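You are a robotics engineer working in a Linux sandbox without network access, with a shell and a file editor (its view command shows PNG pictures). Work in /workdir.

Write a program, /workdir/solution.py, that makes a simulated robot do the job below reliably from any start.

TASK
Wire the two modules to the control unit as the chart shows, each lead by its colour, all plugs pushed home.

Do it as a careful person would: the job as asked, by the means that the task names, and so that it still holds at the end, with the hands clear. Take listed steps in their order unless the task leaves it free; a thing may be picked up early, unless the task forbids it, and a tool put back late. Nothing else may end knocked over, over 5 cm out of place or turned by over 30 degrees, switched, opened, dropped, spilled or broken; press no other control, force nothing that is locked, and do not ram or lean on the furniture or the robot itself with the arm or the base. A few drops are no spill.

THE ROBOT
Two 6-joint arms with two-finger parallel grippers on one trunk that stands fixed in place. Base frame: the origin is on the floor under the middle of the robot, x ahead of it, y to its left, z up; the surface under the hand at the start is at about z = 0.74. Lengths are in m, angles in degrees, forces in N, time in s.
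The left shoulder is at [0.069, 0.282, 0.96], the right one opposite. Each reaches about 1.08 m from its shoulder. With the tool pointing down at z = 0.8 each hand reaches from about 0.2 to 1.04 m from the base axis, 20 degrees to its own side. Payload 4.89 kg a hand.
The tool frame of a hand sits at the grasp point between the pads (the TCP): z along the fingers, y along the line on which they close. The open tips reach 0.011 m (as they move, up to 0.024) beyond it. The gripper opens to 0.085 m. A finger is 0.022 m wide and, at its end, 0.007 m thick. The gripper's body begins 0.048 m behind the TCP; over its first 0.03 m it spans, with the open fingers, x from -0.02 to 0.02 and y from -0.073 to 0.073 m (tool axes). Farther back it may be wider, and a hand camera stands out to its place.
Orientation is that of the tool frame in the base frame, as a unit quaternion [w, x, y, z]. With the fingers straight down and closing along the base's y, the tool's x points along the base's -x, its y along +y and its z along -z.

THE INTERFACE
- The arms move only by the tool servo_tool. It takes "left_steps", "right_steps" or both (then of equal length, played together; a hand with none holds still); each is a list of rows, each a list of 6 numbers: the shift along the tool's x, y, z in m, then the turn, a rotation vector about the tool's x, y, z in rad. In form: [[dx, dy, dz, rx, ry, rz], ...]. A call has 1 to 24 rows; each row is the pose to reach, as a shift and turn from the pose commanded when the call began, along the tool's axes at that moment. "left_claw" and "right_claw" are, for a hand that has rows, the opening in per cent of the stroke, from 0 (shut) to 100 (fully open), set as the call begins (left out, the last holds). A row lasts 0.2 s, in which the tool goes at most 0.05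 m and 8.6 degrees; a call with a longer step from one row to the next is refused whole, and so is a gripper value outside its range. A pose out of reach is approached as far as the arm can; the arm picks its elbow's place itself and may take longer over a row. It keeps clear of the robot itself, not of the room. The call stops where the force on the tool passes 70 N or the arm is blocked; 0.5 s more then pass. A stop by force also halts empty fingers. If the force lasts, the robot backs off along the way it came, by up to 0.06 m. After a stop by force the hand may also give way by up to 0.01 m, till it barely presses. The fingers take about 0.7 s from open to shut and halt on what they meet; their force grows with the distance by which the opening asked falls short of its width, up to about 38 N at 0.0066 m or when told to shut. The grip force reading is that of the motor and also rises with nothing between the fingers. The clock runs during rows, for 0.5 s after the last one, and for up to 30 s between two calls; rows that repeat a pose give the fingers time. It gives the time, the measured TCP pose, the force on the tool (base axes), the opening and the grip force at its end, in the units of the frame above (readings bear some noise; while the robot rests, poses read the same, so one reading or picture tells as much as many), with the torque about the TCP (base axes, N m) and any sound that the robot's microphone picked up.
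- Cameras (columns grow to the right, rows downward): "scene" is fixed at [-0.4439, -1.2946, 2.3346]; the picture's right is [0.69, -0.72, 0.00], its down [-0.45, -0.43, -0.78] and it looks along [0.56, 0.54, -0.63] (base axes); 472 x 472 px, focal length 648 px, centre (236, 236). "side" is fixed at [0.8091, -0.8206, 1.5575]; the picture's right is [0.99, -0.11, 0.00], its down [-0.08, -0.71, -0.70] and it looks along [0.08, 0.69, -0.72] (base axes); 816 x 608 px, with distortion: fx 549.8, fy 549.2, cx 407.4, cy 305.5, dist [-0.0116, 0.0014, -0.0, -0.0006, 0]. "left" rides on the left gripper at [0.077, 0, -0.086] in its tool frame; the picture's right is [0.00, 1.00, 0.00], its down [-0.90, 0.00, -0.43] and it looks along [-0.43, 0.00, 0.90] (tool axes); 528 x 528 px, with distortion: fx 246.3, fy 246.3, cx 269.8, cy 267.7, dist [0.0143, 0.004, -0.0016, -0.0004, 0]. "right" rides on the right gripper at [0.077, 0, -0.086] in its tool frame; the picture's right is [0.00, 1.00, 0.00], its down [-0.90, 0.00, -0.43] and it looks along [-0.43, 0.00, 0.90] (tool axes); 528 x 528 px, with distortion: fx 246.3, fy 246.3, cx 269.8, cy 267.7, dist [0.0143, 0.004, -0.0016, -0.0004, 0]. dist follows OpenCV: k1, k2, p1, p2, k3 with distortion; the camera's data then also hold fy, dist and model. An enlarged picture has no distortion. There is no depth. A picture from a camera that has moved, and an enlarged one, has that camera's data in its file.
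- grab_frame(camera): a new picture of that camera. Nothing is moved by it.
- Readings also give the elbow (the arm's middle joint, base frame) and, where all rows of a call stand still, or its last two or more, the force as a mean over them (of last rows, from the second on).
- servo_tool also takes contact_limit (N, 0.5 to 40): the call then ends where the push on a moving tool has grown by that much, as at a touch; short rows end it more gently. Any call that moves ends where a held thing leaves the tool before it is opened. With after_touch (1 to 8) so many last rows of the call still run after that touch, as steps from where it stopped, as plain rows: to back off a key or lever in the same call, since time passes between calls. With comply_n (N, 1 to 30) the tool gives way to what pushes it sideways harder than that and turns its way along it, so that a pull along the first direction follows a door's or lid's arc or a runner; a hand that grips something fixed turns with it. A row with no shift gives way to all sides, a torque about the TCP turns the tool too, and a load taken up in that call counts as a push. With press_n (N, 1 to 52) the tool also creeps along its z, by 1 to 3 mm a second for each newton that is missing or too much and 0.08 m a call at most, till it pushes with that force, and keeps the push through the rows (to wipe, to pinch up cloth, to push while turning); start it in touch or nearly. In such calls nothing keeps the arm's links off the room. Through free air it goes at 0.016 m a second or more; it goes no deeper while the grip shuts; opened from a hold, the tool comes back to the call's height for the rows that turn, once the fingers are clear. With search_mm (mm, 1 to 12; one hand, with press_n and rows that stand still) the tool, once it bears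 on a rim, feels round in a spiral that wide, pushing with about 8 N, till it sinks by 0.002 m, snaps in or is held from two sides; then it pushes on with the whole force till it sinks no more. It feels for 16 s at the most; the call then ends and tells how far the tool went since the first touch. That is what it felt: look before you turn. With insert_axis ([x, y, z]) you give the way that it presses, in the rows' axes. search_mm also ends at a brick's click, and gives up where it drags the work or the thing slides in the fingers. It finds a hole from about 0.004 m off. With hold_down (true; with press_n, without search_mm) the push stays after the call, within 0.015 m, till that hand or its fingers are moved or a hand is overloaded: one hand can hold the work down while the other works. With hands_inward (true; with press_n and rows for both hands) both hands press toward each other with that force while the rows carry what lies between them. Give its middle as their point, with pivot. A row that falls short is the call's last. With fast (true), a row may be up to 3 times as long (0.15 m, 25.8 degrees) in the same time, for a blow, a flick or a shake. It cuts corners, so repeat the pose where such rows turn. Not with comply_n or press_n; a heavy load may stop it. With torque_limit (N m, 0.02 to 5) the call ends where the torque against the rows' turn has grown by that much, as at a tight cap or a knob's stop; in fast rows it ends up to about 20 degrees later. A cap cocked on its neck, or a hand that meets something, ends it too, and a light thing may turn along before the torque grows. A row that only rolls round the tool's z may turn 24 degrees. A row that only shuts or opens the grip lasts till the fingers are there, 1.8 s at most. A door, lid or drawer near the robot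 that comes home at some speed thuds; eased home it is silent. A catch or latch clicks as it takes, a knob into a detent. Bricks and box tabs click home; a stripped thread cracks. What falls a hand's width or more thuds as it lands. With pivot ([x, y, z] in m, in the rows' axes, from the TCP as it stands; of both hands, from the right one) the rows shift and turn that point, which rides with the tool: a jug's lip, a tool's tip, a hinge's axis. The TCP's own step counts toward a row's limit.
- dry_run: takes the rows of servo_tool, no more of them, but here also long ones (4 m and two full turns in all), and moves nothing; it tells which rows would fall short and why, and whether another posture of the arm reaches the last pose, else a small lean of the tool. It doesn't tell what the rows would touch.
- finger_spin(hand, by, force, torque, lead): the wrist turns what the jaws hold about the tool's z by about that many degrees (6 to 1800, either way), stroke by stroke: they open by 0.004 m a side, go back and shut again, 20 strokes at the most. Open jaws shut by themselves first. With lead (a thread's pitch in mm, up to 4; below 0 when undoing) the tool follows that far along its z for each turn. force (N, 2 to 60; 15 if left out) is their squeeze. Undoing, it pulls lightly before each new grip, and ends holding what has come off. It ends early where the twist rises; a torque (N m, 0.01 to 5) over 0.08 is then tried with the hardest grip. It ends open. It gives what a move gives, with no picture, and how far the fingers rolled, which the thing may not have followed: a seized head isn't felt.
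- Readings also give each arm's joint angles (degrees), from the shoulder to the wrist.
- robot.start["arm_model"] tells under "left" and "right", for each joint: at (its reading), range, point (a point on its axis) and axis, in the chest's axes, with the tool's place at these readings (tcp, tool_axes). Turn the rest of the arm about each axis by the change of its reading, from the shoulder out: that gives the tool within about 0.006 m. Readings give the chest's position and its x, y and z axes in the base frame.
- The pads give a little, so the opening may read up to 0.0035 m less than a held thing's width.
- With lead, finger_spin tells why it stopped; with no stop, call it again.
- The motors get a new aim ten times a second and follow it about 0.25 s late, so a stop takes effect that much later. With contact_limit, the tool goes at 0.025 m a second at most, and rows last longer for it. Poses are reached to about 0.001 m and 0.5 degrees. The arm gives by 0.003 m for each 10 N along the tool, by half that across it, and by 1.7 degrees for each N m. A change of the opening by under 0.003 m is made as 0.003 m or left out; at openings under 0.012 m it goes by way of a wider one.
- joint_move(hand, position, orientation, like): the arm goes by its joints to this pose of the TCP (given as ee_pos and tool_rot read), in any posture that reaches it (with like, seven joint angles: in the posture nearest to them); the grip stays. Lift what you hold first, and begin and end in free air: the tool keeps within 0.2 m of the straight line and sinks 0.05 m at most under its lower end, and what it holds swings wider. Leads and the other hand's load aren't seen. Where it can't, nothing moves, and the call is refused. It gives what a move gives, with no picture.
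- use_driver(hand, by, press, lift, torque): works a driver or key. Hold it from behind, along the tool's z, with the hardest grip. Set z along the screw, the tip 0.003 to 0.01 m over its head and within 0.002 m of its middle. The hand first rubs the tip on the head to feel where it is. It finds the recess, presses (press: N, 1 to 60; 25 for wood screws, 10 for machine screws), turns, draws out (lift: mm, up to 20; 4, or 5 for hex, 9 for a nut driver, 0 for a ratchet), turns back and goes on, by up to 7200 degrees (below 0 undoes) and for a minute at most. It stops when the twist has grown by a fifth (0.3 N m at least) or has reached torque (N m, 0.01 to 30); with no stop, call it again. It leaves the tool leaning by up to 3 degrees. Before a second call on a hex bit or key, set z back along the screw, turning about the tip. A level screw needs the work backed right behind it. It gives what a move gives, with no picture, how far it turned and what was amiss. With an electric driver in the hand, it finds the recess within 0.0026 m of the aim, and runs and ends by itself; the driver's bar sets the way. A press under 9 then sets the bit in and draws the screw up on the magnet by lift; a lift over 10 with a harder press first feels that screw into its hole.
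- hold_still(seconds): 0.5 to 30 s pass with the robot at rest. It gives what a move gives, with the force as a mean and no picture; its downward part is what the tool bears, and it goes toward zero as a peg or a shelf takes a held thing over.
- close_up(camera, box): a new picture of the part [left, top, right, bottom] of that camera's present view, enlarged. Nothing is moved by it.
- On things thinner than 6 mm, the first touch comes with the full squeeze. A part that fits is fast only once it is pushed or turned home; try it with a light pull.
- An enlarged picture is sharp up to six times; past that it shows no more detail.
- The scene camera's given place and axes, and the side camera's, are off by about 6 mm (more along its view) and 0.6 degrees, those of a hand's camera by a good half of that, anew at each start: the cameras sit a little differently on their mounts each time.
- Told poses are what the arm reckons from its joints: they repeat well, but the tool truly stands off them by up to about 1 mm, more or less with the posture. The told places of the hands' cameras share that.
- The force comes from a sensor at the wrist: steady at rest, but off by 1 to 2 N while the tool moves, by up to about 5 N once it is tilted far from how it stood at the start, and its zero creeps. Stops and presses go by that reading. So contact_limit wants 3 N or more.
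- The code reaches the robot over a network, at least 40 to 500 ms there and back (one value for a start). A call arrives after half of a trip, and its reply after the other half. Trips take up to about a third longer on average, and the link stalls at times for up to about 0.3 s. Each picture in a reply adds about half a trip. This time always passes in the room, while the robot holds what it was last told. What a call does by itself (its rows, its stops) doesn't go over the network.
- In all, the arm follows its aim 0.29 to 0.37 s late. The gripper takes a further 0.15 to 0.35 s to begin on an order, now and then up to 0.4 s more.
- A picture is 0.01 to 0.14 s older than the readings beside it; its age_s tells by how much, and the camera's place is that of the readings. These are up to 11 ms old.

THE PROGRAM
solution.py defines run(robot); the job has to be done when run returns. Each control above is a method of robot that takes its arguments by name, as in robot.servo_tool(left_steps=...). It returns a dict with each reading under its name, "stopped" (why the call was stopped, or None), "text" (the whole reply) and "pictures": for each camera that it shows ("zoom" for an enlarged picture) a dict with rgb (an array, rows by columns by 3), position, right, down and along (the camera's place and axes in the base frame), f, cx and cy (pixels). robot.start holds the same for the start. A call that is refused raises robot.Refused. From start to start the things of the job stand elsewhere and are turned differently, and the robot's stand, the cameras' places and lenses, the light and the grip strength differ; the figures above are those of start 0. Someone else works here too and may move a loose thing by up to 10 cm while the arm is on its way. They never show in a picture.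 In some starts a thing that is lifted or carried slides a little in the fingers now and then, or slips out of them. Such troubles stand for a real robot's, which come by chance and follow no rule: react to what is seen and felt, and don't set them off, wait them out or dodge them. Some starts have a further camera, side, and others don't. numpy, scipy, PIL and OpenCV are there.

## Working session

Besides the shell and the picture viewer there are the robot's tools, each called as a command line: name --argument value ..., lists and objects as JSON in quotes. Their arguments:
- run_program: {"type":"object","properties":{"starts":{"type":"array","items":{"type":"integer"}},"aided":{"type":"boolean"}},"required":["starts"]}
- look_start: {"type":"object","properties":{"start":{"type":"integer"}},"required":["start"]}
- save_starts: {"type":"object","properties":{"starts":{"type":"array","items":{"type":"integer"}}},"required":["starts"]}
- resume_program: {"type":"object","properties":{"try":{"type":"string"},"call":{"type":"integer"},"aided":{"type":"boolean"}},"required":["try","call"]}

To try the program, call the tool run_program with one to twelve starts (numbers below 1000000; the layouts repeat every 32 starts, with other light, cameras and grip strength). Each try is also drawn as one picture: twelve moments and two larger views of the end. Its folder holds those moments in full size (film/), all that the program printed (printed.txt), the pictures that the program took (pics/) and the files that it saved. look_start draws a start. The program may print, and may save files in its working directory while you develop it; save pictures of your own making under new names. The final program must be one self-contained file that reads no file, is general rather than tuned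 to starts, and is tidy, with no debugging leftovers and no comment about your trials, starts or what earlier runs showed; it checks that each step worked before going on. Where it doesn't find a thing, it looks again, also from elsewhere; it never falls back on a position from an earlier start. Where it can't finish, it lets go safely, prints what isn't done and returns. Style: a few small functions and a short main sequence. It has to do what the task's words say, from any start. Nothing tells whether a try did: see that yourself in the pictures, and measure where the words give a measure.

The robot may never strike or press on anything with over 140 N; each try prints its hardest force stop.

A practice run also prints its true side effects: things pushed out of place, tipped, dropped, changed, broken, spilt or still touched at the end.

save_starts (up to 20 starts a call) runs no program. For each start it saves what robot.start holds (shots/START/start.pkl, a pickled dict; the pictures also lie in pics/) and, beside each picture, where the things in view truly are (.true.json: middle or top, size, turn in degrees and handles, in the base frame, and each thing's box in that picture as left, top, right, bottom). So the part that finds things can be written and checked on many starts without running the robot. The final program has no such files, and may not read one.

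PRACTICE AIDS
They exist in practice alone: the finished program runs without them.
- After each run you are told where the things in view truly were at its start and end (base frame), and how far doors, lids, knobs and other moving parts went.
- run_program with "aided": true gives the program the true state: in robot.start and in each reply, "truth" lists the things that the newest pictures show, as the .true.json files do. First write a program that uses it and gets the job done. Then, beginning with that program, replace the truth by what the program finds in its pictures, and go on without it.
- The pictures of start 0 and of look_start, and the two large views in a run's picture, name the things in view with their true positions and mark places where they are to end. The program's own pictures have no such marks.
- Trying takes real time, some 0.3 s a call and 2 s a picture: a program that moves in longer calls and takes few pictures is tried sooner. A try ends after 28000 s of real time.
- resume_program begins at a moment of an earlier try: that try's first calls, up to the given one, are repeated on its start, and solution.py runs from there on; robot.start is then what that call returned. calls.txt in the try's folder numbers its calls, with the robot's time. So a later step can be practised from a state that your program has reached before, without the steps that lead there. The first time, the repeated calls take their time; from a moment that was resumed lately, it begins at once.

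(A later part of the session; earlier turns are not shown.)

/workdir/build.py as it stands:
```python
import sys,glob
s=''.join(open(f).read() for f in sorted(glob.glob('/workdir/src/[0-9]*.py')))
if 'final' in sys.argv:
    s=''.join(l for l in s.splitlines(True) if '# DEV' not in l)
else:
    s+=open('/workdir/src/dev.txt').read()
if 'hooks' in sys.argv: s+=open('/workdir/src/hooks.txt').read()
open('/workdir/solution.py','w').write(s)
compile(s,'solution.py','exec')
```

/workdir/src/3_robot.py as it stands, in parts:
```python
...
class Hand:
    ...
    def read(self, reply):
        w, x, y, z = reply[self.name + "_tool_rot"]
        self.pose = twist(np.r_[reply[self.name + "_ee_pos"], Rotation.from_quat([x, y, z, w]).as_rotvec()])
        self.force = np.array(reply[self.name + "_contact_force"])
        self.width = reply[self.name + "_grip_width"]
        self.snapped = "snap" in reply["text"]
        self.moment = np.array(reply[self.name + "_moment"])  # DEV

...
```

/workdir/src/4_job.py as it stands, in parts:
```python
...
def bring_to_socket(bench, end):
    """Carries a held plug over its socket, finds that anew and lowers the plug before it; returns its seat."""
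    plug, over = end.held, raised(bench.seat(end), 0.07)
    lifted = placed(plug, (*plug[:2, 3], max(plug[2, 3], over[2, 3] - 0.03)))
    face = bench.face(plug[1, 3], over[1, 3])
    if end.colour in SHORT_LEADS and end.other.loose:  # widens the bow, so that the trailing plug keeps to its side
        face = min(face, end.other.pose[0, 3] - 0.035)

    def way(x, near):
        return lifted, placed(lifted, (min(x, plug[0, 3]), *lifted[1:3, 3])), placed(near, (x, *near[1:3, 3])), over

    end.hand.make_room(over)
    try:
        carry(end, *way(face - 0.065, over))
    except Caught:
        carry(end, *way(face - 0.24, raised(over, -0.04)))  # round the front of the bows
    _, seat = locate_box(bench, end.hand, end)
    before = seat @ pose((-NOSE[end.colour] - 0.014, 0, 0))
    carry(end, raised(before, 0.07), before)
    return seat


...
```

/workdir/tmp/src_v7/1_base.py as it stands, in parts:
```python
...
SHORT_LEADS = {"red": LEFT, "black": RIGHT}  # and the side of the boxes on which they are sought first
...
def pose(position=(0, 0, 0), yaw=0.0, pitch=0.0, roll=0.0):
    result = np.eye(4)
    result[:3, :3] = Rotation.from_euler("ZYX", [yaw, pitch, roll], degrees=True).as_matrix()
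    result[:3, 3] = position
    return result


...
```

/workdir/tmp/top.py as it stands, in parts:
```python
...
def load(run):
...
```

```bash
cd /workdir && grep -h -c "hold \[" runs/01[4-9]*/log.txt runs/02*/log.txt | paste -sd+ | bc; grep "  hold \[" runs/01[4-9]*/log.txt runs/02*/log.txt | python3 -c "
import sys,re
for l in sys.stdin:
    sh=[float(x) for x in re.findall(r'\] (-?[0-9.]+)',l)]
    w=float(l.split()[-1])
    if sh[-1]<0.78 or w>0.01745 or w<0.0163 or len(sh)>1: print(l.replace('runs/','').replace('/log.txt','').rstrip()[:190])
"
```

```text
014_start35:#108   hold [0.7 0.4 1.3|-0 -0 -0] 0.64 true <0.8 -0.1 0.4 tilt 90> width 0.0168
014_start35:#133   hold [0.6 0.5 1.5|0 0 -0] 0.67 true <0.7 -0.0 -0.2 tilt 90> width 0.0168
014_start35:#172   hold [-2.8 0.1 3.0|-0 -1 -0] 0.56 [-0.8 0.3 1.2|0 -4 -0] 0.72 true <-1.0 0.2 -0.1 tilt 94> width 0.0168
014_start35:#195   hold [0.2 -0.2 0.8|-0 0 0] 0.67 true <-1.8 -0.5 0.6 tilt 88> width 0.0168
014_start35:#220   hold [0.6 0.5 1.7|0 -0 -0] 0.75 true <0.0 -0.3 0.7 tilt 90> width 0.0172
014_start35:#267   hold [0.5 -0.2 1.7|0 0 -0] 0.67 true <0.9 -0.6 -0.1 tilt 90> width 0.0172
014_start35:#282   hold [1.0 0.2 1.7|-0 -0 -0] 0.67 true <1.2 -0.3 0.7 tilt 90> width 0.0172
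014_start35:#320   hold [3.4 0.1 0.7|-0 0 0] 0.75 true <2.1 0.3 0.9 tilt 87> width 0.0168
014_start35:#338   hold [0.7 0.9 1.5|-0 -0 -0] 0.69 [3.0 1.0 -0.4|0 -3 -0] 0.81 true <1.2 -0.0 0.1 tilt 90> width 0.0172
014_start35:#340   hold [-0.3 0.0 0.2|-0 0 -0] 0.75 true <-1.6 -0.7 0.7 tilt 87> width 0.0172
014_start65:#73   hold [0.4 0.5 1.9|-0 -0 -0] 0.67 true <1.6 -0.1 0.1 tilt 92> width 0.0167
014_start65:#98   hold [0.9 0.5 -0.6|-0 -0 -0] 0.4 true <5.9 -0.6 -5.1 tilt 95> width 0.0177
014_start65:#102   hold [-1.3 0.5 1.4|0 -0 -1] 0.47 [4.0 -0.4 -2.1|0 -7 -1] 0.58 true <4.4 -0.6 -3.3 tilt 98> width 0.017
014_start65:#104   hold [0.1 0.1 -0.4|0 0 -1] 0.75 true <0.3 -0.5 -1.8 tilt 90> width 0.017
014_start65:#143   hold [-0.7 1.0 1.7|-0 -0 -0] 0.67 true <-1.4 0.4 0.4 tilt 90> width 0.0167
014_start65:#165   hold [-0.9 0.0 1.2|-0 0 -0] 0.67 true <-0.7 -0.7 -0.3 tilt 90> width 0.0167
014_start65:#189   hold [-1.2 0.3 1.9|0 -1 -0] 0.69 [-0.5 0.3 1.3|0 -2 -0] 0.81 true <0.5 -0.3 -0.3 tilt 93> width 0.017
014_start65:#236   hold [2.4 0.9 0.5|-0 1 0] 0.72 [0.6 0.9 2.0|-0 3 0] 0.83 true <0.3 0.4 0.9 tilt 87> width 0.017
014_start65:#253   hold [0.3 0.5 1.7|0 0 -0] 0.69 true <0.2 0.3 0.3 tilt 90> width 0.017
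014_start65:#293   hold [1.6 1.2 0.3|-0 0 0] 0.67 true <0.2 0.7 -0.2 tilt 89> width 0.0167
014_start65:#310   hold [-0.2 1.3 1.7|0 0 -0] 0.72 true <-0.1 0.4 -0.2 tilt 90> width 0.0167
014_start65:#332   hold [0.5 0.8 1.1|-0 0 -0] 0.75 true <0.3 -0.0 -0.6 tilt 90> width 0.017
014_start67:#108   hold [0.0 -1.1 1.2|0 0 0] 0.67 true <-0.1 0.2 0.6 tilt 90> width 0.0168
014_start67:#132   hold [0.4 -0.6 1.3|-0 0 0] 0.67 true <0.1 0.5 0.0 tilt 89> width 0.0168
014_start67:#171   hold [-0.1 -1.2 1.1|0 -0 -0] 0.67 true <-1.0 0.6 0.3 tilt 90> width 0.0168
014_start67:#220   hold [-0.1 -0.4 1.4|-0 0 0] 0.69 true <0.4 1.3 0.0 tilt 90> width 0.0171
014_start67:#269   hold [1.0 -0.4 1.1|0 0 -0] 0.69 true <0.1 0.7 0.2 tilt 89> width 0.0171
014_start67:#284   hold [0.5 -1.4 1.1|-0 0 0] 0.67 true <0.8 -0.1 0.4 tilt 90> width 0.0171
014_start67:#320   hold [0.5 -0.9 1.4|-0 0 0] 0.75 true <0.8 0.5 -0.1 tilt 90> width 0.0168
014_start67:#335   hold [0.9 -1.3 0.6|0 -0 -0] 0.75 true <0.4 -0.7 0.0 tilt 90> width 0.0171
014_start67:#358   hold [-0.1 -1.2 1.1|-0 0 -0] 0.69 true <0.5 -0.3 0.3 tilt 90> width 0.0171
014_start68:#93   hold [0.1 1.9 1.9|-0 0 -0] 0.67 true <1.2 -0.1 0.9 tilt 91> width 0.0167
014_start68:#116   hold [0.5 1.0 1.1|-0 0 0] 0.67 true <1.7 -0.7 -0.3 tilt 90> width 0.0167
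014_start68:#157   hold [-0.6 -0.3 1.6|0 -0 -0] 0.69 true <-0.5 -0.1 0.1 tilt 90> width 0.0167
014_start68:#180   hold [-1.3 0.8 1.4|-0 0 -0] 0.67 true <-1.5 0.7 0.0 tilt 90> width 0.0167
014_start68:#204   hold [-0.1 1.2 1.6|-0 0 0] 0.75 true <0.4 0.1 0.5 tilt 90> width 0.0173
014_start68:#251   hold [0.7 -0.4 0.8|-0 -0 0] 0.69 true <0.2 -1.0 0.9 tilt 89> width 0.0173
014_start68:#269   hold [-0.3 2.1 2.0|-0 0 0] 0.67 true <0.4 0.5 0.1 tilt 90> width 0.0173
014_start68:#323   hold [-1.0 1.5 1.7|-0 0 0] 0.67 true <0.0 0.6 0.1 tilt 90> width 0.0167
014_start68:#345   hold [0.1 -0.0 1.4|0 0 -0] 0.72 true <0.9 -0.1 0.1 tilt 90> width 0.0167
014_start69:#73   hold [0.6 -0.1 1.1|-0 0 -0] 0.72 true <0.4 -0.1 0.2 tilt 90> width 0.0168
014_start69:#136   hold [-0.9 0.1 1.2|0 0 0] 0.69 true <-1.5 0.1 -0.2 tilt 90> width 0.0168
014_start69:#159   hold [-0.1 0.3 1.0|-0 0 -0] 0.69 true <-0.5 0.2 0.2 tilt 89> width 0.0168
014_start69:#248   hold [-1.3 0.6 2.4|-0 -1 -0] 0.58 [0.4 0.7 1.0|0 -3 -0] 0.72 true <0.8 0.8 -0.7 tilt 94> width 0.0168
014_start69:#287   hold [0.1 -0.2 1.2|-0 0 -0] 0.69 true <0.2 -0.7 -0.4 tilt 90> width 0.0168
014_start69:#303   hold [1.0 -0.6 1.2|0 -0 -0] 0.75 true <0.6 -0.5 0.2 tilt 90> width 0.0173
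014_start70:#108   hold [1.1 0.6 0.8|0 -0 -0] 0.69 [3.3 0.8 -1.1|0 -4 -0] 0.83 true <1.1 0.6 -0.4 tilt 90> width 0.0168
014_start70:#135   hold [1.0 0.1 0.7|-0 -0 -0] 0.58 [5.4 0.6 -3.4|0 -8 -0] 0.75 true <-0.0 1.1 0.6 tilt 85> width 0.0159
014_start70:#137   hold [-0.1 0.2 -0.0|0 0 0] 0.78 true <-4.8 0.2 4.5 tilt 77> width 0.0159
014_start70:#170   hold [2.5 0.2 1.9|-0 0 0] 0.33 true <-0.4 0.3 1.0 tilt 84> width 0.0168
014_start70:#222   hold [-1.2 0.2 0.9|0 0 0] 0.67 true <-1.5 -0.1 -0.4 tilt 90> width 0.0168
014_start70:#271   hold [0.4 0.5 1.4|0 0 0] 0.75 true <0.8 0.2 0.2 tilt 90> width 0.0171
014_start70:#317   hold [2.0 0.0 1.5|-0 -0 1] 0.56 [0.8 0.1 1.3|-0 -6 1] 0.75 true <1.3 -0.5 0.2 tilt 97> width 0.0171
014_start70:#319   hold [0.1 -0.2 -0.4|-0 -0 0] 0.75 true <0.4 -0.4 -1.7 tilt 91> width 0.0171
014_start70:#336   hold [-0.1 0.4 1.6|0 0 0] 0.69 true <0.6 0.4 0.0 tilt 90> width 0.0168
014_start70:#373   hold [-0.4 -0.2 1.2|-0 0 0] 0.61 true <0.3 -0.7 0.4 tilt 90> width 0.0168
014_start72:#73   hold [0.9 -0.8 0.4|0 -0 -0] 0.53 [0.6 -0.7 0.0|-0 -5 -0] 0.75 true <0.4 -0.3 -1.1 tilt 94> width 0.0166
014_start72:#75   hold [0.1 -0.1 0.1|-0 0 -0] 0.75 true <0.1 0.5 -0.5 tilt 90> width 0.0166
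014_start72:#140   hold [-0.5 -0.8 1.1|-0 -0 0] 0.69 true <-0.4 -0.8 0.0 tilt 90> width 0.0166
014_start72:#164   hold [1.8 -0.7 -0.4|0 0 0] 0.69 true <-0.7 -0.5 0.7 tilt 87> width 0.0166
014_start72:#188   hold [1.3 0.0 0.6|-0 -0 0] 0.72 [2.6 0.1 -0.6|-0 -2 -0] 0.83 true <1.1 1.1 -0.9 tilt 90> width 0.0173
014_start72:#236   hold [0.3 -0.7 1.4|-0 0 -0] 0.69 true <0.1 -0.5 -0.1 tilt 90> width 0.0166
014_start72:#253   hold [1.1 0.2 1.1|0 -0 -0] 0.67 [3.6 0.4 -1.2|0 -4 -0] 0.81 true <0.9 1.4 -0.2 tilt 90> width 0.0173
014_start72:#296   hold [1.7 -0.1 0.4|0 0 0] 0.72 true <0.2 0.1 -0.0 tilt 88> width 0.0166
014_start72:#312   hold [0.8 -0.3 0.7|0 -0 -0] 0.69 [2.8 -0.1 -1.1|0 -3 -0] 0.81 true <1.0 0.3 0.1 tilt 90> width 0.0173
014_start73:#90   hold [0.0 -0.2 1.4|-0 0 0] 0.67 true <0.4 -0.1 -0.2 tilt 90> width 0.0166
014_start73:#114   hold [-1.1 -0.0 1.0|0 0 -1] 0.31 true <0.3 -0.1 -2.0 tilt 93> width 0.0181
014_start73:#152   hold [0.0 -0.6 1.1|0 -0 0] 0.64 true <0.3 0.9 0.4 tilt 90> width 0.0166
014_start73:#176   hold [-1.5 -0.4 1.3|-0 -0 -0] 0.67 true <-1.5 0.7 0.2 tilt 90> width 0.0166
014_start73:#200   hold [0.4 0.2 1.9|0 0 0] 0.67 true <1.0 0.5 0.5 tilt 90> width 0.017
014_start73:#259   hold [1.7 -1.2 1.1|-0 0 0] 0.67 true <1.8 0.5 0.4 tilt 90> width 0.0166
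014_start73:#276   hold [0.3 0.8 1.7|-0 0 0] 0.67 true <0.5 1.1 -0.1 tilt 90> width 0.017
014_start73:#329   hold [-0.0 -0.2 1.5|0 0 0] 0.67 true <0.2 -0.1 -0.1 tilt 90> width 0.017
014_start73:#466   hold [0.6 -0.8 1.1|0 0 -0] 0.72 true <0.9 0.8 0.3 tilt 90> width 0.0166
014_start74:#121   hold [0.7 0.8 1.6|-0 -0 -0] 0.72 true <0.7 0.6 0.3 tilt 90> width 0.0168
014_start74:#518   hold [0.8 -0.3 1.6|0 -0 -0] 0.72 true <1.5 -0.4 0.2 tilt 90> width 0.0172
014_start74:#544   hold [0.5 0.1 1.5|0 0 0] 0.72 true <1.0 0.0 0.1 tilt 90> width 0.0172
014_start75:#56   hold [0.5 -0.1 1.1|0 -0 -0] 0.72 true <0.6 -1.0 -0.3 tilt 90> width 0.0168
014_start75:#81   hold [-1.7 -0.2 1.8|0 -0 -1] 0.42 [3.4 0.0 -2.9|0 -11 -1] 0.61 true <0.4 -0.2 -1.3 tilt 96> width 0.0175
014_start75:#83   hold [0.3 0.3 -0.8|0 -0 -1] 0.75 true <-2.1 -0.3 0.9 tilt 84> width 0.0175
014_start75:#136   hold [-0.5 0.1 1.2|0 -0 0] 0.64 true <-0.4 0.7 -0.2 tilt 90> width 0.0168
014_start75:#180   hold [-0.3 0.4 1.3|-0 -0 0] 0.67 true <-0.4 0.3 0.7 tilt 90> width 0.0168
014_start75:#250   hold [-0.4 0.8 1.1|-0 0 -0] 0.75 true <-0.3 0.4 0.4 tilt 90> width 0.0172
014_start75:#268   hold [0.2 -0.1 1.0|0 -0 0] 0.75 true <0.5 -0.6 0.1 tilt 90> width 0.0168
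014_start76:#87   hold [0.7 1.6 1.8|-0 0 0] 0.67 true <0.7 -0.5 0.2 tilt 90> width 0.0166
014_start76:#113   hold [2.3 1.0 -3.8|-0 0 -0] 0.67 true <0.7 -0.1 -3.4 tilt 88> width 0.0166
014_start76:#115   hold [-0.0 -0.0 0.2|-0 -0 -0] 0.67 true <-1.2 -1.3 0.4 tilt 88> width 0.0166
014_start76:#157   hold [-1.8 -0.5 2.2|-0 -0 0] 0.61 [-0.3 -0.2 0.9|0 -3 0] 0.78 true <-0.3 -0.2 -0.2 tilt 93> width 0.0166
014_start76:#181   hold [-0.0 0.1 1.0|-0 0 0] 0.69 true <-1.0 -0.4 0.1 tilt 89> width 0.0166
014_start76:#205   hold [0.5 1.6 1.1|-0 0 0] 0.67 true <0.2 -0.5 -0.3 tilt 90> width 0.017
014_start76:#252   hold [3.4 0.4 0.3|0 -0 -0] 0.44 [1.7 0.3 0.3|0 -7 -0] 0.78 true <2.2 -0.6 -0.4 tilt 97> width 0.0166
014_start76:#254   hold [-0.3 0.1 0.0|0 0 -0] 0.72 true <0.1 -1.0 -0.9 tilt 90> width 0.0166
014_start76:#311   hold [-0.6 0.5 1.9|-0 -1 0] 0.64 true <1.0 0.5 0.3 tilt 92> width 0.0166
014_start76:#329   hold [-0.2 1.4 1.6|0 0 -0] 0.67 true <0.7 -0.2 0.2 tilt 90> width 0.0166
014_start79:#90   hold [0.8 0.4 0.8|0 -0 -0] 0.72 true <0.6 0.1 -0.1 tilt 90> width 0.0168
014_start79:#142   hold [-0.8 -0.1 1.1|0 -0 -0] 0.64 true <-0.8 -1.4 -0.3 tilt 90> width 0.0168
014_start79:#165   hold [-1.0 1.1 -0.1|0 0 -1] 0.64 [3.8 0.6 -4.5|0 -8 -0] 0.81 true <-0.9 -0.9 -1.2 tilt 86> width 0.016
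014_start79:#167   hold [0.4 0.2 -0.1|0 -0 -0] 0.81 true <-4.4 -1.1 3.5 tilt 78> width 0.016
014_start79:#216   hold [2.0 -1.3 -0.2|0 0 -0] 0.28 true <2.5 -2.4 -2.0 tilt 92> width 0.0176
014_start79:#250   hold [1.2 0.5 0.9|-0 0 -0] 0.69 true <0.7 -0.1 0.2 tilt 89> width 0.0168
014_start79:#311   hold [1.5 0.3 1.0|0 0 -0] 0.64 true <1.5 -0.8 0.1 tilt 88> width 0.0172
014_start79:#328   hold [0.0 -0.6 1.4|0 0 -0] 0.69 true <0.2 -1.1 0.5 tilt 90> width 0.0172
014_start79:#366   hold [0.7 0.0 1.4|-0 -0 -0] 0.75 true <1.0 -0.7 0.7 tilt 90> width 0.0168
014_start79:#383   hold [0.4 -0.3 1.5|0 0 -0] 0.67 true <1.0 -0.8 0.1 tilt 90> width 0.0168
014_start79:#405   hold [0.8 -0.1 1.5|-0 -0 -0] 0.69 true <0.8 -1.2 0.4 tilt 90> width 0.0168
014_start79:#443   hold [0.3 0.3 -0.5|0 -0 -0] 0.67 true <1.2 0.2 -1.9 tilt 91> width 0.0168
015_start64:#123   hold [0.7 -1.0 1.0|0 -0 -0] 0.69 [2.3 -0.9 -0.4|0 -3 -0] 0.81 true <0.9 -0.2 0.0 tilt 90> width 0.0168
015_start64:#147   hold [0.5 -0.5 1.8|0 -0 -0] 0.67 true <0.7 0.2 -0.4 tilt 91> width 0.0168
015_start64:#187   hold [-1.4 -0.4 2.2|-0 -1 -0] 0.56 [-0.1 -0.3 1.1|0 -3 0] 0.67 true <-0.1 -0.1 0.2 tilt 93> width 0.0168
015_start64:#226   hold [1.9 -0.1 0.2|-0 0 -0] 0.69 true <-0.1 0.5 0.7 tilt 87> width 0.0168
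015_start64:#251   hold [0.5 -0.3 1.9|0 0 0] 0.72 true <1.0 0.9 0.1 tilt 90> width 0.0172
015_start64:#297   hold [0.7 0.2 2.7|-0 -0 0] 0.58 [0.9 0.1 1.6|-0 -7 1] 0.92 true <1.6 0.5 0.8 tilt 96> width 0.0172
015_start64:#314   hold [-1.0 0.1 2.1|0 -0 -0] 0.69 true <0.8 1.0 0.5 tilt 92> width 0.0168
015_start64:#351   hold [-0.2 -0.6 1.4|-0 0 -0] 0.67 true <1.3 0.3 -0.2 tilt 91> width 0.0168
015_start64:#366   hold [-1.2 -1.2 2.5|-0 -1 0] 0.67 true <1.1 -0.8 0.1 tilt 93> width 0.0168
015_start64:#390   hold [-0.2 -0.5 1.8|-0 0 -0] 0.67 true <0.0 -0.3 0.2 tilt 90> width 0.0168
015_start66:#94   hold [0.2 1.1 0.3|0 -0 -0] 0.75 true <1.5 0.2 -0.5 tilt 90> width 0.0166
015_start66:#133   hold [0.2 1.1 1.6|0 0 -1] 0.58 true <1.7 0.6 0.2 tilt 90> width 0.017
015_start66:#174   hold [-0.3 -0.1 1.2|0 -0 0] 0.67 true <-0.6 0.6 0.1 tilt 90> width 0.0166
015_start66:#200   hold [1.9 -0.6 -0.1|0 -0 -0] 0.39 true <-0.4 -0.4 0.5 tilt 88> width 0.0166
015_start66:#225   hold [-1.1 0.9 2.5|-0 -0 -0] 0.58 [2.2 1.2 -0.3|0 -6 -0] 0.75 true <1.9 0.4 -0.1 tilt 94> width 0.0166
015_start66:#292   hold [0.7 1.7 0.9|0 -0 -0] 0.69 true <2.0 1.1 0.0 tilt 90> width 0.017
015_start66:#330   hold [0.7 -0.6 0.1|0 -0 -0] 0.67 true <0.9 0.2 -1.3 tilt 90> width 0.0166
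015_start66:#347   hold [0.3 1.1 1.0|0 0 -0] 0.75 true <1.5 0.8 0.1 tilt 90> width 0.0166
015_start66:#369   hold [-0.4 -0.3 1.9|-0 -1 0] 0.67 [1.9 -0.3 0.0|-0 -4 0] 0.81 true <-0.2 -0.3 0.5 tilt 92> width 0.0166
015_start66:#371   hold [-0.6 -0.0 0.3|0 0 -0] 0.72 true <-2.5 0.4 -0.3 tilt 88> width 0.0166
015_start70:#121   hold [-0.0 0.7 1.0|0 0 -0] 0.69 true <-0.0 0.4 -0.4 tilt 90> width 0.0168
015_start70:#146   hold [0.1 0.6 2.1|0 -0 0] 0.72 true <0.7 0.6 -0.3 tilt 92> width 0.0168
015_start70:#186   hold [-2.7 -0.0 2.4|0 -1 -0] 0.56 [-1.1 -0.2 0.9|0 -3 -0] 0.69 true <-1.5 -0.4 -0.5 tilt 93> width 0.0168
015_start70:#209   hold [0.9 -0.4 0.8|-0 0 0] 0.67 true <-0.1 -0.3 0.2 tilt 88> width 0.0168
015_start70:#280   hold [1.0 -0.2 0.9|0 -0 -0] 0.72 true <0.7 -0.7 0.2 tilt 90> width 0.0168
015_start70:#295   hold [2.4 -0.1 -0.6|-0 0 0] 0.56 [1.2 -0.2 -1.0|0 -9 0] 0.78 true <1.7 -0.2 -1.6 tilt 99> width 0.0171
015_start70:#297   hold [0.3 -0.4 0.1|0 0 0] 0.75 true <0.1 -0.0 -1.2 tilt 91> width 0.0168
015_start70:#334   hold [0.4 -0.0 1.3|0 0 -0] 0.75 true <0.4 -0.9 0.4 tilt 90> width 0.0168
015_start70:#350   hold [4.6 1.1 -0.8|-0 0 -0] 0.47 [1.6 0.6 -0.5|0 -13 -0] 0.86 true <2.1 0.6 -2.3 tilt 106> width 0.0171
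015_start70:#375   hold [0.5 0.2 1.4|0 0 -0] 0.72 true <0.9 -0.4 -0.1 tilt 90> width 0.0168
015_start71:#93   hold [1.4 1.2 1.4|-0 -0 -0] 0.61 [2.4 1.2 0.5|-0 -2 -0] 0.72 true <1.3 0.7 0.3 tilt 90> width 0.0168
015_start71:#118   hold [3.0 -0.1 0.2|0 0 -0] 0.64 [0.6 -0.2 2.2|0 3 -0] 0.81 true <-0.3 -0.7 0.7 tilt 87> width 0.0168
015_start71:#170   hold [2.5 0.8 0.1|-0 0 1] 0.67 true <-0.5 1.3 2.3 tilt 86> width 0.0172
015_start71:#221   hold [-0.3 -0.6 0.7|-0 -0 0] 0.64 true <-0.2 0.2 -0.1 tilt 90> width 0.0172
015_start71:#247   hold [0.4 0.1 1.4|-0 0 0] 0.69 true <0.1 0.1 0.3 tilt 91> width 0.0172
015_start71:#294   hold [0.0 0.4 0.6|-0 0 0] 0.67 true <0.8 0.3 -0.4 tilt 90> width 0.0172
015_start71:#309   hold [0.5 0.1 1.6|-0 0 0] 0.67 true <0.6 -0.5 -0.1 tilt 90> width 0.0168
015_start71:#344   hold [1.8 0.6 -0.3|0 0 0] 0.67 true <1.2 0.6 0.3 tilt 88> width 0.0172
015_start71:#364   hold [0.5 0.3 1.5|0 0 -0] 0.72 true <0.3 -0.3 0.3 tilt 90> width 0.0168
015_start71:#389   hold [0.5 0.1 0.3|-0 -0 0] 0.75 true <-0.0 0.3 -0.6 tilt 90> width 0.0172
015_start72:#74   hold [0.3 -1.3 1.1|-0 0 -0] 0.67 true <0.0 -0.4 -0.6 tilt 90> width 0.0166
015_start72:#99   hold [0.7 -1.1 1.1|0 0 -0] 0.72 true <0.1 -0.2 -0.3 tilt 89> width 0.0166
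015_start72:#137   hold [-0.5 -0.8 0.9|0 -0 0] 0.67 true <-0.5 -0.8 0.0 tilt 90> width 0.0166
015_start72:#159   hold [1.1 0.4 0.1|0 0 0] 0.67 true <-0.9 0.3 0.7 tilt 87> width 0.0166
015_start72:#183   hold [0.6 -0.2 0.9|-0 0 0] 0.75 true <0.6 0.5 -0.6 tilt 90> width 0.0166
015_start72:#230   hold [0.4 -0.2 1.1|-0 0 0] 0.72 true <0.5 -0.0 0.3 tilt 90> width 0.0166
015_start72:#246   hold [0.6 -0.2 1.0|-0 0 0] 0.67 true <0.8 0.7 -0.0 tilt 90> width 0.0166
015_start72:#298   hold [0.4 -0.2 1.0|-0 -0 0] 0.75 true <1.0 0.3 -0.8 tilt 90> width 0.0173
< truncated lines 155-483 >
....4 -0.5 tilt 90> width 0.0167
019_start121:#130   hold [0.3 0.4 0.7|-0 -0 -0] 0.72 true <0.3 0.1 -0.1 tilt 90> width 0.0169
019_start121:#168   hold [0.7 0.6 0.1|0 0 -0] 0.11 [11.5 -0.2 -1.1|0 -1 -0] 0.72 true <8.4 -0.2 -0.1 tilt 88> width 0.0169
019_start121:#170   hold [-0.1 0.5 0.3|0 -0 -0] 0.72 true <-2.1 0.2 1.2 tilt 87> width 0.0169
019_start121:#211   hold [-0.2 -0.3 1.1|0 -0 -0] 0.67 true <-0.3 -0.4 -0.3 tilt 90> width 0.0169
019_start121:#237   hold [-0.2 0.2 0.7|0 0 -0] 0.69 true <-0.7 0.1 -0.4 tilt 90> width 0.0169
019_start121:#262   hold [-0.1 -0.0 1.7|0 0 0] 0.69 true <0.1 -0.4 0.8 tilt 90> width 0.0173
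019_start121:#310   hold [0.2 0.1 1.0|-0 0 -0] 0.69 true <0.1 0.1 -0.1 tilt 90> width 0.0169
019_start121:#325   hold [-0.1 -0.1 1.4|-0 -0 0] 0.72 true <0.6 -0.3 0.5 tilt 90> width 0.0173
019_start121:#420   hold [0.4 0.0 0.9|0 -0 -0] 0.69 [1.9 0.0 -0.3|0 -3 -0] 0.81 true <-0.0 -0.4 0.3 tilt 90> width 0.0173
019_start122:#111   hold [-0.2 0.5 0.8|-0 0 -0] 0.67 true <0.1 0.4 -0.6 tilt 90> width 0.0168
019_start122:#135   hold [1.6 0.6 0.4|-0 0 -0] 0.67 true <1.3 -0.0 -0.5 tilt 88> width 0.0173
019_start122:#175   hold [-0.3 -0.3 1.2|-0 -0 0] 0.61 true <-0.1 -0.2 0.4 tilt 90> width 0.0168
019_start122:#200   hold [-1.0 -0.3 0.8|-1 -0 0] 0.61 true <-1.0 -0.1 -0.2 tilt 90> width 0.0173
019_start122:#224   hold [0.6 0.9 1.2|-0 0 -0] 0.72 true <0.7 0.2 -0.2 tilt 90> width 0.0173
019_start122:#354   hold [0.3 -0.4 1.2|-0 -0 -0] 0.75 [1.1 -0.4 0.5|-0 -1 -0] 0.89 true <0.6 -0.3 0.4 tilt 90> width 0.0173
024_start2:#114   hold [2.5 1.7 -1.4|-0 0 -0] 0.72 true <-0.4 0.6 1.1 tilt 85> width 0.0168
024_start20:#144   hold [-0.1 -0.8 0.7|0 -0 0] 0.69 true <-0.4 0.1 0.1 tilt 90> width 0.0168
024_start20:#188   hold [0.3 0.0 0.1|-0 0 0] 0.72 true <-0.1 0.1 0.6 tilt 89> width 0.0168
024_start29:#131   hold [-0.9 0.6 0.6|0 -0 0] 0.67 true <-1.8 0.7 -0.6 tilt 90> width 0.0173
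024_start29:#154   hold [-0.1 -0.3 0.2|-0 0 0] 0.64 true <-0.8 0.3 -0.2 tilt 90> width 0.0173
024_start30:#114   hold [-0.3 -0.9 0.7|0 0 0] 0.67 true <-0.5 0.2 0.5 tilt 90> width 0.0168
024_start30:#137   hold [2.5 -0.7 -1.2|-0 0 0] 0.53 [-6.9 -0.0 7.0|-0 11 -0] 0.69 true <-1.6 0.5 1.1 tilt 85> width 0.0168
024_start30:#139   hold [0.0 0.0 -0.5|-0 0 -0] 0.44 true <6.3 0.7 -4.5 tilt 96> width 0.0168
024_start30:#165   hold [0.8 -1.0 -0.6|-0 0 0] 0.58 true <-2.4 0.2 0.7 tilt 86> width 0.0168
024_start31:#112   hold [-0.6 -0.8 0.6|0 -0 0] 0.67 true <-0.6 0.3 -0.3 tilt 90> width 0.0167
024_start31:#139   hold [-1.0 -0.4 0.3|-0 -0 0] 0.64 true <-0.6 1.0 0.1 tilt 90> width 0.0167
024_start7:#114   hold [0.2 -0.2 0.5|-0 0 -0] 0.61 [0.4 -0.2 1.0|-0 4 0] 0.81 true <0.1 -0.0 1.1 tilt 86> width 0.0168
025_start2:#120   hold [1.0 1.7 -0.3|-0 -1 -0] 0.64 [3.1 1.7 -2.3|-0 -4 -0] 0.78 true <0.9 0.5 0.2 tilt 90> width 0.0168
025_start2:#122   hold [0.0 -0.9 1.2|0 -0 -0] 0.72 true <-2.2 -2.0 3.2 tilt 86> width 0.0168
025_start2:#149   hold [0.4 1.1 0.7|0 0 -0] 0.72 true <0.7 0.1 -0.0 tilt 89> width 0.0168
025_start20:#127   hold [-2.2 -0.7 1.7|-0 -0 0] 0.5 [-0.9 -0.6 0.5|0 -3 0] 0.69 true <-1.4 0.3 -0.5 tilt 92> width 0.0168
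025_start20:#153   hold [-3.3 -1.0 5.1|0 -0 -0] 0.47 [-0.5 -1.7 1.4|0 -16 0] 0.86 true <-0.7 -1.1 0.3 tilt 107> width 0.0168
025_start20:#155   hold [-0.3 -0.0 1.5|-0 -0 0] 0.64 true <-0.6 1.2 -1.0 tilt 91> width 0.0168
025_start29:#128   hold [-1.0 -0.2 0.5|0 -0 0] 0.67 true <-1.2 0.9 -0.2 tilt 90> width 0.0168
025_start29:#168   hold [0.8 -0.4 0.4|-0 0 0] 0.64 true <0.2 0.4 0.9 tilt 88> width 0.0168
025_start30:#113   hold [-0.5 -0.8 0.8|-0 -0 0] 0.61 true <-0.3 0.3 0.1 tilt 90> width 0.0168
025_start30:#136   hold [-1.3 -0.6 0.8|0 -0 0] 0.64 true <-1.2 0.5 0.2 tilt 90> width 0.0168
025_start31:#112   hold [-0.3 -0.5 0.1|-0 -0 0] 0.67 true <-0.7 0.7 0.4 tilt 90> width 0.0167
025_start31:#139   hold [-1.0 -0.2 0.4|0 -0 0] 0.44 true <-1.1 0.3 -0.1 tilt 90> width 0.0167
025_start7:#115   hold [-0.4 -0.7 0.8|-0 0 0] 0.67 true <-0.5 -0.0 0.7 tilt 90> width 0.0168
025_start7:#139   hold [-0.6 -0.0 0.4|-0 0 0] 0.64 true <-1.0 0.7 0.3 tilt 89> width 0.0168
026_start32:#138   hold [-1.5 -0.1 -2.3|0 -0 -0] 0.72 [-0.6 -0.1 -3.1|-0 -2 -0] 0.83 true <-0.4 -0.3 -4.2 tilt 92> width 0.0168
026_start32:#179   hold [-0.2 0.6 0.9|0 -0 0] 0.69 true <-0.7 0.3 0.1 tilt 90> width 0.0172
026_start32:#220   hold [1.8 0.0 -0.3|-0 0 -0] 0.56 [-5.0 0.6 5.8|-0 9 -0] 0.69 true <-1.5 0.6 1.1 tilt 86> width 0.0172
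026_start32:#222   hold [0.5 -0.2 -0.0|-0 0 -0] 0.61 true <4.8 -0.4 -3.8 tilt 95> width 0.0172
026_start32:#226   hold [-2.0 0.3 0.7|-0 0 -0] 0.47 true <4.1 -0.3 -3.7 tilt 97> width 0.0168
026_start32:#232   hold [-0.4 -0.2 -0.3|-0 -0 -0] 0.33 true <5.5 -0.8 -4.2 tilt 101> width 0.0168
026_start32:#252   hold [3.7 0.4 -1.6|-0 0 -0] 0.58 [0.5 0.8 1.2|-0 5 -0] 0.72 true <-1.1 1.0 1.9 tilt 84> width 0.0168
026_start32:#254   hold [-0.4 -0.3 0.3|-0 0 0] 0.67 true <-1.3 0.2 -0.4 tilt 88> width 0.0168
026_start32:#280   hold [0.4 -0.1 1.3|0 -0 0] 0.75 true <0.9 0.1 0.2 tilt 90> width 0.0172
026_start32:#323   hold [0.8 -0.1 1.0|0 0 -0] 0.75 true <0.8 0.5 0.6 tilt 90> width 0.0172
026_start32:#340   hold [-0.5 -0.1 2.1|0 -1 -0] 0.67 true <1.1 0.4 0.2 tilt 92> width 0.0172
026_start32:#377   hold [-0.4 0.1 1.9|0 -0 -0] 0.67 [1.1 0.1 0.5|0 -3 -0] 0.78 true <0.2 0.7 -0.1 tilt 92> width 0.0168
026_start32:#393   hold [0.8 0.0 1.0|0 -0 -0] 0.75 true <0.4 0.4 0.4 tilt 90> width 0.0172
026_start32:#416   hold [0.3 -0.1 1.3|0 0 -0] 0.72 true <0.4 0.1 -0.6 tilt 90> width 0.0172
026_start34:#115   hold [0.8 0.2 0.9|0 -0 -0] 0.72 true <1.1 0.2 0.1 tilt 90> width 0.0168
026_start34:#154   hold [-0.6 0.1 0.9|0 -0 -0] 0.61 [1.9 0.4 -1.2|0 -4 -0] 0.78 true <2.3 -0.2 -1.6 tilt 94> width 0.0172
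026_start34:#156   hold [-0.3 0.1 0.2|1 -0 0] 0.69 true <0.6 0.2 -0.6 tilt 90> width 0.0172
026_start34:#198   hold [-0.6 0.1 1.4|0 0 0] 0.64 true <-1.0 0.6 0.2 tilt 90> width 0.0168
026_start34:#223   hold [1.1 -0.5 0.6|-0 0 -0] 0.33 [1.1 -0.6 -3.2|0 19 0] 0.5 true <0.3 -0.5 0.6 tilt 89> width 0.0172
026_start34:#225   hold [-0.0 -0.1 -0.2|-0 0 0] 0.5 [-0.6 -0.0 3.2|-0 -20 0] 0.72 true <-2.0 0.3 2.8 tilt 109> width 0.0172
026_start34:#227   hold [0.3 -0.4 -0.3|0 0 -0] 0.39 [-0.3 -0.3 -3.1|0 18 0] 0.5 true <-1.0 0.3 0.1 tilt 89> width 0.0172
026_start34:#258   hold [0.6 0.1 1.2|-0 0 -0] 0.72 true <-0.7 0.4 0.8 tilt 89> width 0.0168
026_start34:#283   hold [-0.7 0.3 1.9|0 -1 -0] 0.78 [0.9 0.5 0.4|1 -4 -0] 0.89 true <1.4 -0.1 -0.5 tilt 94> width 0.0172
026_start34:#347   hold [0.5 -0.4 1.9|-0 -0 -0] 0.69 true <1.4 -0.5 0.7 tilt 91> width 0.0172
026_start34:#362   hold [0.9 0.2 0.9|0 -0 -1] 0.75 true <1.3 -0.0 0.3 tilt 90> width 0.0172
026_start34:#400   hold [0.2 -0.2 1.6|-0 0 -0] 0.67 true <0.1 -0.2 0.2 tilt 90> width 0.0168
026_start34:#440   hold [0.0 -0.2 1.6|-0 0 0] 0.67 true <-0.0 0.4 0.4 tilt 90> width 0.0172
026_start39:#97   hold [1.2 0.3 1.2|-0 -0 0] 0.75 true <0.4 0.3 -0.3 tilt 90> width 0.0168
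026_start39:#134   hold [3.7 1.0 -0.1|0 1 0] 0.75 true <1.4 0.2 0.7 tilt 85> width 0.0168
026_start39:#194   hold [-0.8 0.6 0.3|0 -0 0] 0.64 true <-1.3 -0.1 -0.2 tilt 90> width 0.0168
026_start39:#217   hold [-2.9 0.1 1.1|-0 0 0] 0.5 [-3.8 0.1 0.3|-0 -10 0] 0.72 true <-3.6 -0.5 -0.8 tilt 101> width 0.0168
026_start39:#219   hold [0.5 0.0 0.5|-0 -0 -0] 0.72 true <0.8 -0.4 -0.3 tilt 92> width 0.0168
026_start39:#243   hold [1.0 -0.1 1.2|0 -0 -0] 0.72 [3.0 0.1 -0.4|0 -3 -0] 0.83 true <1.2 -0.6 -0.1 tilt 90> width 0.0172
026_start39:#311   hold [-1.0 -0.2 2.1|0 -0 -0] 0.61 [1.1 -0.3 0.1|-0 -4 -0] 0.83 true <0.7 -0.6 -0.5 tilt 94> width 0.0168
026_start44:#117   hold [2.3 1.0 -2.9|-0 0 -0] 0.72 true <0.2 0.6 -1.7 tilt 87> width 0.0168
026_start44:#179   hold [0.2 0.0 0.8|0 -0 -0] 0.69 true <0.2 -0.5 -0.0 tilt 90> width 0.0168
026_start44:#222   hold [2.6 -1.0 -0.5|0 0 -0] 0.64 true <-0.5 -1.0 1.7 tilt 85> width 0.0168
026_start44:#262   hold [1.2 0.6 0.3|0 0 -0] 0.69 true <-0.1 -0.3 -0.1 tilt 88> width 0.0173
026_start44:#355   hold [0.3 0.2 1.6|0 0 -0] 0.67 true <0.1 0.5 0.6 tilt 90> width 0.0173
026_start44:#371   hold [-0.2 0.9 1.3|0 0 0] 0.69 true <0.7 0.9 0.0 tilt 90> width 0.0168
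026_start44:#410   hold [0.4 -0.6 0.8|0 0 -0] 0.69 true <0.8 -0.8 -0.1 tilt 90> width 0.0168
026_start44:#426   hold [-0.1 1.5 1.5|0 0 -0] 0.69 true <0.6 1.1 0.4 tilt 90> width 0.0168
026_start44:#450   hold [0.8 -0.1 0.9|0 -0 -0] 0.75 [1.4 -0.1 0.4|0 -1 -0] 0.86 true <0.8 0.2 -0.1 tilt 90> width 0.0168
026_start46:#112   hold [0.5 -0.2 1.4|-0 0 0] 0.69 true <0.4 -0.4 0.3 tilt 90> width 0.0168
026_start46:#137   hold [-3.8 0.0 2.5|0 -0 -1] 0.56 true <-5.6 -0.5 2.9 tilt 88> width 0.0175
026_start46:#139   hold [-0.6 0.0 0.5|1 0 -1] 0.64 true <-2.7 -0.3 1.0 tilt 88> width 0.0175
026_start46:#198   hold [-2.9 -0.8 2.8|-0 -1 -0] 0.58 [-0.4 -0.6 0.6|0 -5 0] 0.69 true <-0.6 -0.2 -0.2 tilt 94> width 0.0168
026_start46:#200   hold [-0.3 0.1 -0.8|0 0 0] 0.64 true <-1.0 0.5 -1.9 tilt 89> width 0.0168
026_start46:#225   hold [0.9 0.6 -0.1|0 0 -0] 0.61 [-0.7 0.6 1.2|0 2 0] 0.72 true <-1.7 0.8 0.7 tilt 87> width 0.0168
026_start46:#312   hold [-0.2 0.0 1.7|0 -1 -0] 0.69 [2.5 -0.1 -0.6|-0 -4 -0] 0.81 true <0.3 0.6 -0.1 tilt 91> width 0.0168
026_start46:#333   hold [-0.5 0.8 2.4|0 -1 -0] 0.69 true <0.9 0.4 0.1 tilt 92> width 0.0168
026_start46:#386   hold [-0.0 -0.1 0.7|0 0 -0] 0.75 true <-0.3 -0.5 -0.7 tilt 90> width 0.0168
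026_start46:#409   hold [0.4 0.4 1.3|-0 -0 -0] 0.75 true <0.4 0.5 -0.1 tilt 90> width 0.0168
026_start51:#92   hold [1.1 -0.3 0.6|-0 -0 0] 0.72 true <-0.2 -0.3 -0.3 tilt 90> width 0.0169
026_start51:#133   hold [0.3 -0.5 1.2|0 0 -0] 0.69 true <0.6 -0.8 -0.1 tilt 91> width 0.0172
026_start51:#175   hold [-1.0 -0.5 1.2|0 0 -0] 0.64 true <-1.4 -0.5 -0.1 tilt 90> width 0.0169
026_start51:#207   hold [-1.0 0.9 2.3|-0 -0 0] 0.19 [-5.6 1.8 7.2|-0 12 -0] 0.31 true <7.2 1.1 -6.2 tilt 93> width 0.0192
026_start51:#227   hold [1.7 0.2 -0.3|0 0 0] 0.75 true <-1.0 -0.1 0.7 tilt 87> width 0.0169
026_start51:#297   hold [0.8 0.5 1.5|-0 0 -0] 0.69 true <0.5 -0.2 -0.3 tilt 90> width 0.0172
026_start51:#312   hold [0.5 -0.2 1.1|0 0 0] 0.75 true <0.2 -0.7 -0.3 tilt 90> width 0.0172
026_start51:#349   hold [0.6 -0.3 1.9|-0 -0 -0] 0.58 [0.6 -0.3 1.3|0 -4 -0] 0.78 true <1.2 -1.2 -0.7 tilt 94> width 0.0169
026_start51:#364   hold [0.1 -0.7 1.2|0 -0 -0] 0.75 true <0.1 -1.3 0.3 tilt 90> width 0.0172
026_start51:#386   hold [0.7 1.0 1.6|-0 0 0] 0.72 true <0.1 0.3 0.1 tilt 90> width 0.0172
026_start52:#110   hold [1.2 1.9 0.4|-0 -0 0] 0.72 true <-0.1 0.1 -0.2 tilt 90> width 0.0168
026_start52:#138   hold [1.2 1.4 -0.2|-0 -0 -0] 0.25 [9.7 1.4 -7.9|0 -19 -1] 0.44 true <1.6 -1.3 -1.3 tilt 89> width 0.0179
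026_start52:#140   hold [0.6 0.1 -0.2|0 -0 -0] 0.31 [0.9 0.2 0.4|0 8 -1] 0.53 true <-5.6 -2.4 7.9 tilt 70> width 0.0179
026_start52:#142   hold [-0.3 -0.2 1.0|0 0 -0] 0.56 true <-7.9 -3.1 7.1 tilt 78> width 0.0179
026_start52:#234   hold [-0.5 -1.2 0.7|0 -0 0] 0.61 true <-0.7 -0.7 0.3 tilt 90> width 0.0168
026_start52:#262   hold [-0.4 -0.7 0.6|-0 0 0] 0.61 true <-1.6 -0.2 0.4 tilt 89> width 0.0173
026_start52:#287   hold [0.5 0.8 1.3|-0 -0 -0] 0.75 true <-0.3 -1.3 0.6 tilt 90> width 0.0173
026_start52:#348   hold [-0.0 2.6 1.1|-0 0 0] 0.75 true <0.3 0.6 0.1 tilt 90> width 0.0168
026_start60:#92   hold [0.7 -0.9 1.3|0 -0 -0] 0.67 [1.6 -0.9 0.6|-0 -1 -0] 0.78 true <0.3 -0.2 0.5 tilt 90> width 0.0168
026_start60:#131   hold [1.1 -1.5 -1.3|0 -0 -1] 0.33 [2.1 -1.4 -2.5|0 -4 -1] 0.44 true <0.3 -1.4 -1.6 tilt 90> width 0.0176
026_start60:#133   hold [0.1 -0.1 0.0|0 -0 -1] 0.5 true <-1.1 -0.3 0.5 tilt 86> width 0.0176
026_start60:#178   hold [0.0 -0.6 1.0|0 -0 0] 0.64 true <0.1 0.9 0.6 tilt 90> width 0.0168
026_start60:#203   hold [-0.8 -0.8 1.1|0 0 -0] 0.61 true <-0.6 0.4 0.5 tilt 90> width 0.0172
026_start60:#243   hold [0.5 -0.6 1.4|0 -0 0] 0.75 true <0.7 0.3 0.1 tilt 90> width 0.0172
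026_start60:#351   hold [-0.9 -0.4 1.4|0 0 -0] 0.67 true <-0.9 0.7 -0.3 tilt 90> width 0.0172
026_start60:#365   hold [0.2 -0.7 1.1|0 -0 0] 0.75 true <0.8 -0.5 0.3 tilt 90> width 0.0172
026_start60:#419   hold [0.0 -1.3 1.2|0 -0 0] 0.72 true <1.0 -0.7 -0.3 tilt 90> width 0.0172
026_start60:#441   hold [-0.3 -0.6 1.4|-0 0 -0] 0.69 true <-0.7 0.3 -0.2 tilt 90> width 0.0172
026_start61:#110   hold [0.2 0.0 1.3|0 0 -0] 0.69 true <0.5 0.6 0.3 tilt 90> width 0.0169
026_start61:#135   hold [1.5 -0.4 -3.9|0 0 -0] 0.67 true <0.8 0.5 -4.7 tilt 89> width 0.0172
026_start61:#137   hold [-0.1 -0.2 0.2|0 0 0] 0.67 true <-0.6 -0.0 -0.5 tilt 89> width 0.0169
026_start61:#196   hold [-0.7 -1.7 0.4|0 0 0] 0.69 true <-1.2 0.1 -0.2 tilt 90> width 0.0169
026_start61:#235   hold [0.4 -1.7 0.1|-0 0 0] 0.61 true <-0.3 -0.0 1.0 tilt 88> width 0.0169
026_start61:#259   hold [1.0 -0.7 0.9|-0 0 0] 0.67 true <0.8 0.3 0.1 tilt 89> width 0.0172
026_start61:#306   hold [-0.4 -2.1 1.1|0 0 0] 0.72 true <0.2 -1.1 0.2 tilt 90> width 0.0172
026_start61:#323   hold [1.2 0.1 1.1|0 -0 -0] 0.75 true <1.7 1.1 0.3 tilt 90> width 0.0172
026_start61:#360   hold [0.7 -1.3 1.0|-0 -0 0] 0.72 true <0.9 0.6 0.2 tilt 90> width 0.0172
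026_start61:#376   hold [1.0 -0.0 1.0|0 -0 -0] 0.67 true <1.4 1.1 0.2 tilt 90> width 0.0172
026_start62:#94   hold [-0.5 -0.1 2.3|0 -1 0] 0.67 true <0.8 0.5 -0.4 tilt 93> width 0.0168
026_start62:#133   hold [0.7 -0.7 1.7|0 0 -0] 0.67 true <1.2 -0.7 0.3 tilt 90> width 0.0172
026_start62:#193   hold [-1.3 -0.4 0.6|-0 -0 0] 0.67 true <-0.8 -0.6 0.5 tilt 90> width 0.0168
026_start62:#231   hold [0.1 0.0 0.5|-0 0 0] 0.69 true <-0.5 -0.5 0.8 tilt 88> width 0.0168
026_start62:#257   hold [0.4 -0.5 1.2|0 0 -0] 0.72 true <0.2 -0.7 -0.5 tilt 90> width 0.0168
026_start62:#303   hold [0.3 0.1 0.9|-0 0 0] 0.75 true <1.3 0.3 0.1 tilt 90> width 0.0172
026_start62:#357   hold [0.0 -0.2 2.0|-0 -0 -0] 0.64 [1.2 -0.3 1.0|-0 -2 -0] 0.78 true <1.7 -0.2 0.1 tilt 92> width 0.0168
026_start63:#93   hold [0.5 2.3 0.8|-0 -0 0] 0.72 true <1.0 1.2 -0.1 tilt 90> width 0.0166
026_start63:#192   hold [-0.4 -0.2 0.3|-0 -0 0] 0.72 true <-0.2 -0.8 -0.3 tilt 90> width 0.0166
026_start63:#334   hold [0.1 1.3 1.1|-0 0 0] 0.75 true <0.7 0.3 -0.1 tilt 90> width 0.017
026_start63:#371   hold [-0.1 0.1 -0.1|-0 0 -0] 0.72 true <0.5 -0.5 -0.3 tilt 90> width 0.0166
026_start95:#95   hold [0.1 -0.7 1.4|-0 -0 -0] 0.75 true <0.0 -0.1 0.2 tilt 90> width 0.0167
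026_start95:#153   hold [2.3 0.1 0.4|-0 0 -0] 0.67 true <1.1 1.1 0.9 tilt 88> width 0.0167
026_start95:#214   hold [-0.1 -1.1 0.7|0 0 0] 0.69 true <-0.6 -0.4 -0.2 tilt 90> width 0.0167
026_start95:#255   hold [3.4 -1.7 -1.1|0 0 0] 0.64 true <-0.8 -0.5 0.6 tilt 86> width 0.0167
026_start95:#281   hold [0.1 -1.5 1.5|-0 0 0] 0.67 true <0.9 -0.4 0.4 tilt 90> width 0.0171
026_start95:#362   hold [0.7 -0.8 0.5|-0 0 0] 0.72 true <0.9 0.6 -0.5 tilt 90> width 0.0171
026_start95:#377   hold [1.1 -0.2 1.0|0 -0 -0] 0.75 true <0.8 0.1 -0.4 tilt 90> width 0.0171
026_start95:#415   hold [1.0 -1.4 0.6|-0 0 0] 0.72 true <1.6 -0.3 0.2 tilt 90> width 0.0167bash: bc: command not found
```

```bash
cd /workdir && python3 - <<'E'
import re
s=open('src/4_job.py').read()
old='''    if end.colour in SHORT_LEADS and end.other.loose:  # widens the bow, so that the trailing plug keeps to its side
        face = min(face, end.other.pose[0, 3] - 0.035)
'''
assert old in s
open('src/4_job.py','w').write(s.replace(old,''))
E
python3 build.py; nproc; ls runs/0{15,17,18,19,24,25,26}_*/kept/hold_* | wc -l; ls tmp/*.py | tr '\n' ' '; python3 - <<'E'
import pickle,glob
f=sorted(glob.glob('/workdir/runs/026_start52/kept/hold_*'))[1]
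(p,t)=pickle.load(open(f,'rb'))
print([type(x) for x in p]); print([x for x in t if 'plug' in x['name']][:2])
E
```

```text
2
641
tmp/black.py tmp/bows.py tmp/brief.py tmp/bundle.py tmp/cal.py tmp/calls.py tmp/charts.py tmp/col.py tmp/dims.py tmp/drawkept.py tmp/drawtest.py tmp/exall.py tmp/final_v6.py tmp/final_v7.py tmp/h2.py tmp/holdall.py tmp/holds.py tmp/holdtest.py tmp/holes.py tmp/lay.py tmp/odd.py tmp/off.py tmp/pinned.py tmp/plan.py tmp/seated.py tmp/sheet.py tmp/short.py tmp/short2.py tmp/slide.py tmp/t1.py tmp/t18.py tmp/t2.py tmp/t20.py tmp/t3.py tmp/top.py tmp/tri.py tmp/under.py [<class 'dict'>, <class 'str'>, <class 'numpy.ndarray'>, <class 'numpy.ndarray'>]
[{'name': 'red plug', 'centre': [0.847, 0.053, 0.783], 'size': [0.017, 0.016, 0.05], 'yaw': -89.0, 'tilt': 90, 'foot_top_z': [0.775, 0.791]}, {'name': 'red plug', 'centre': [0.801, 0.198, 0.782], 'size': [0.017, 0.016, 0.05], 'yaw': -90.0, 'tilt': 89, 'foot_top_z': [0.772, 0.791]}]
```

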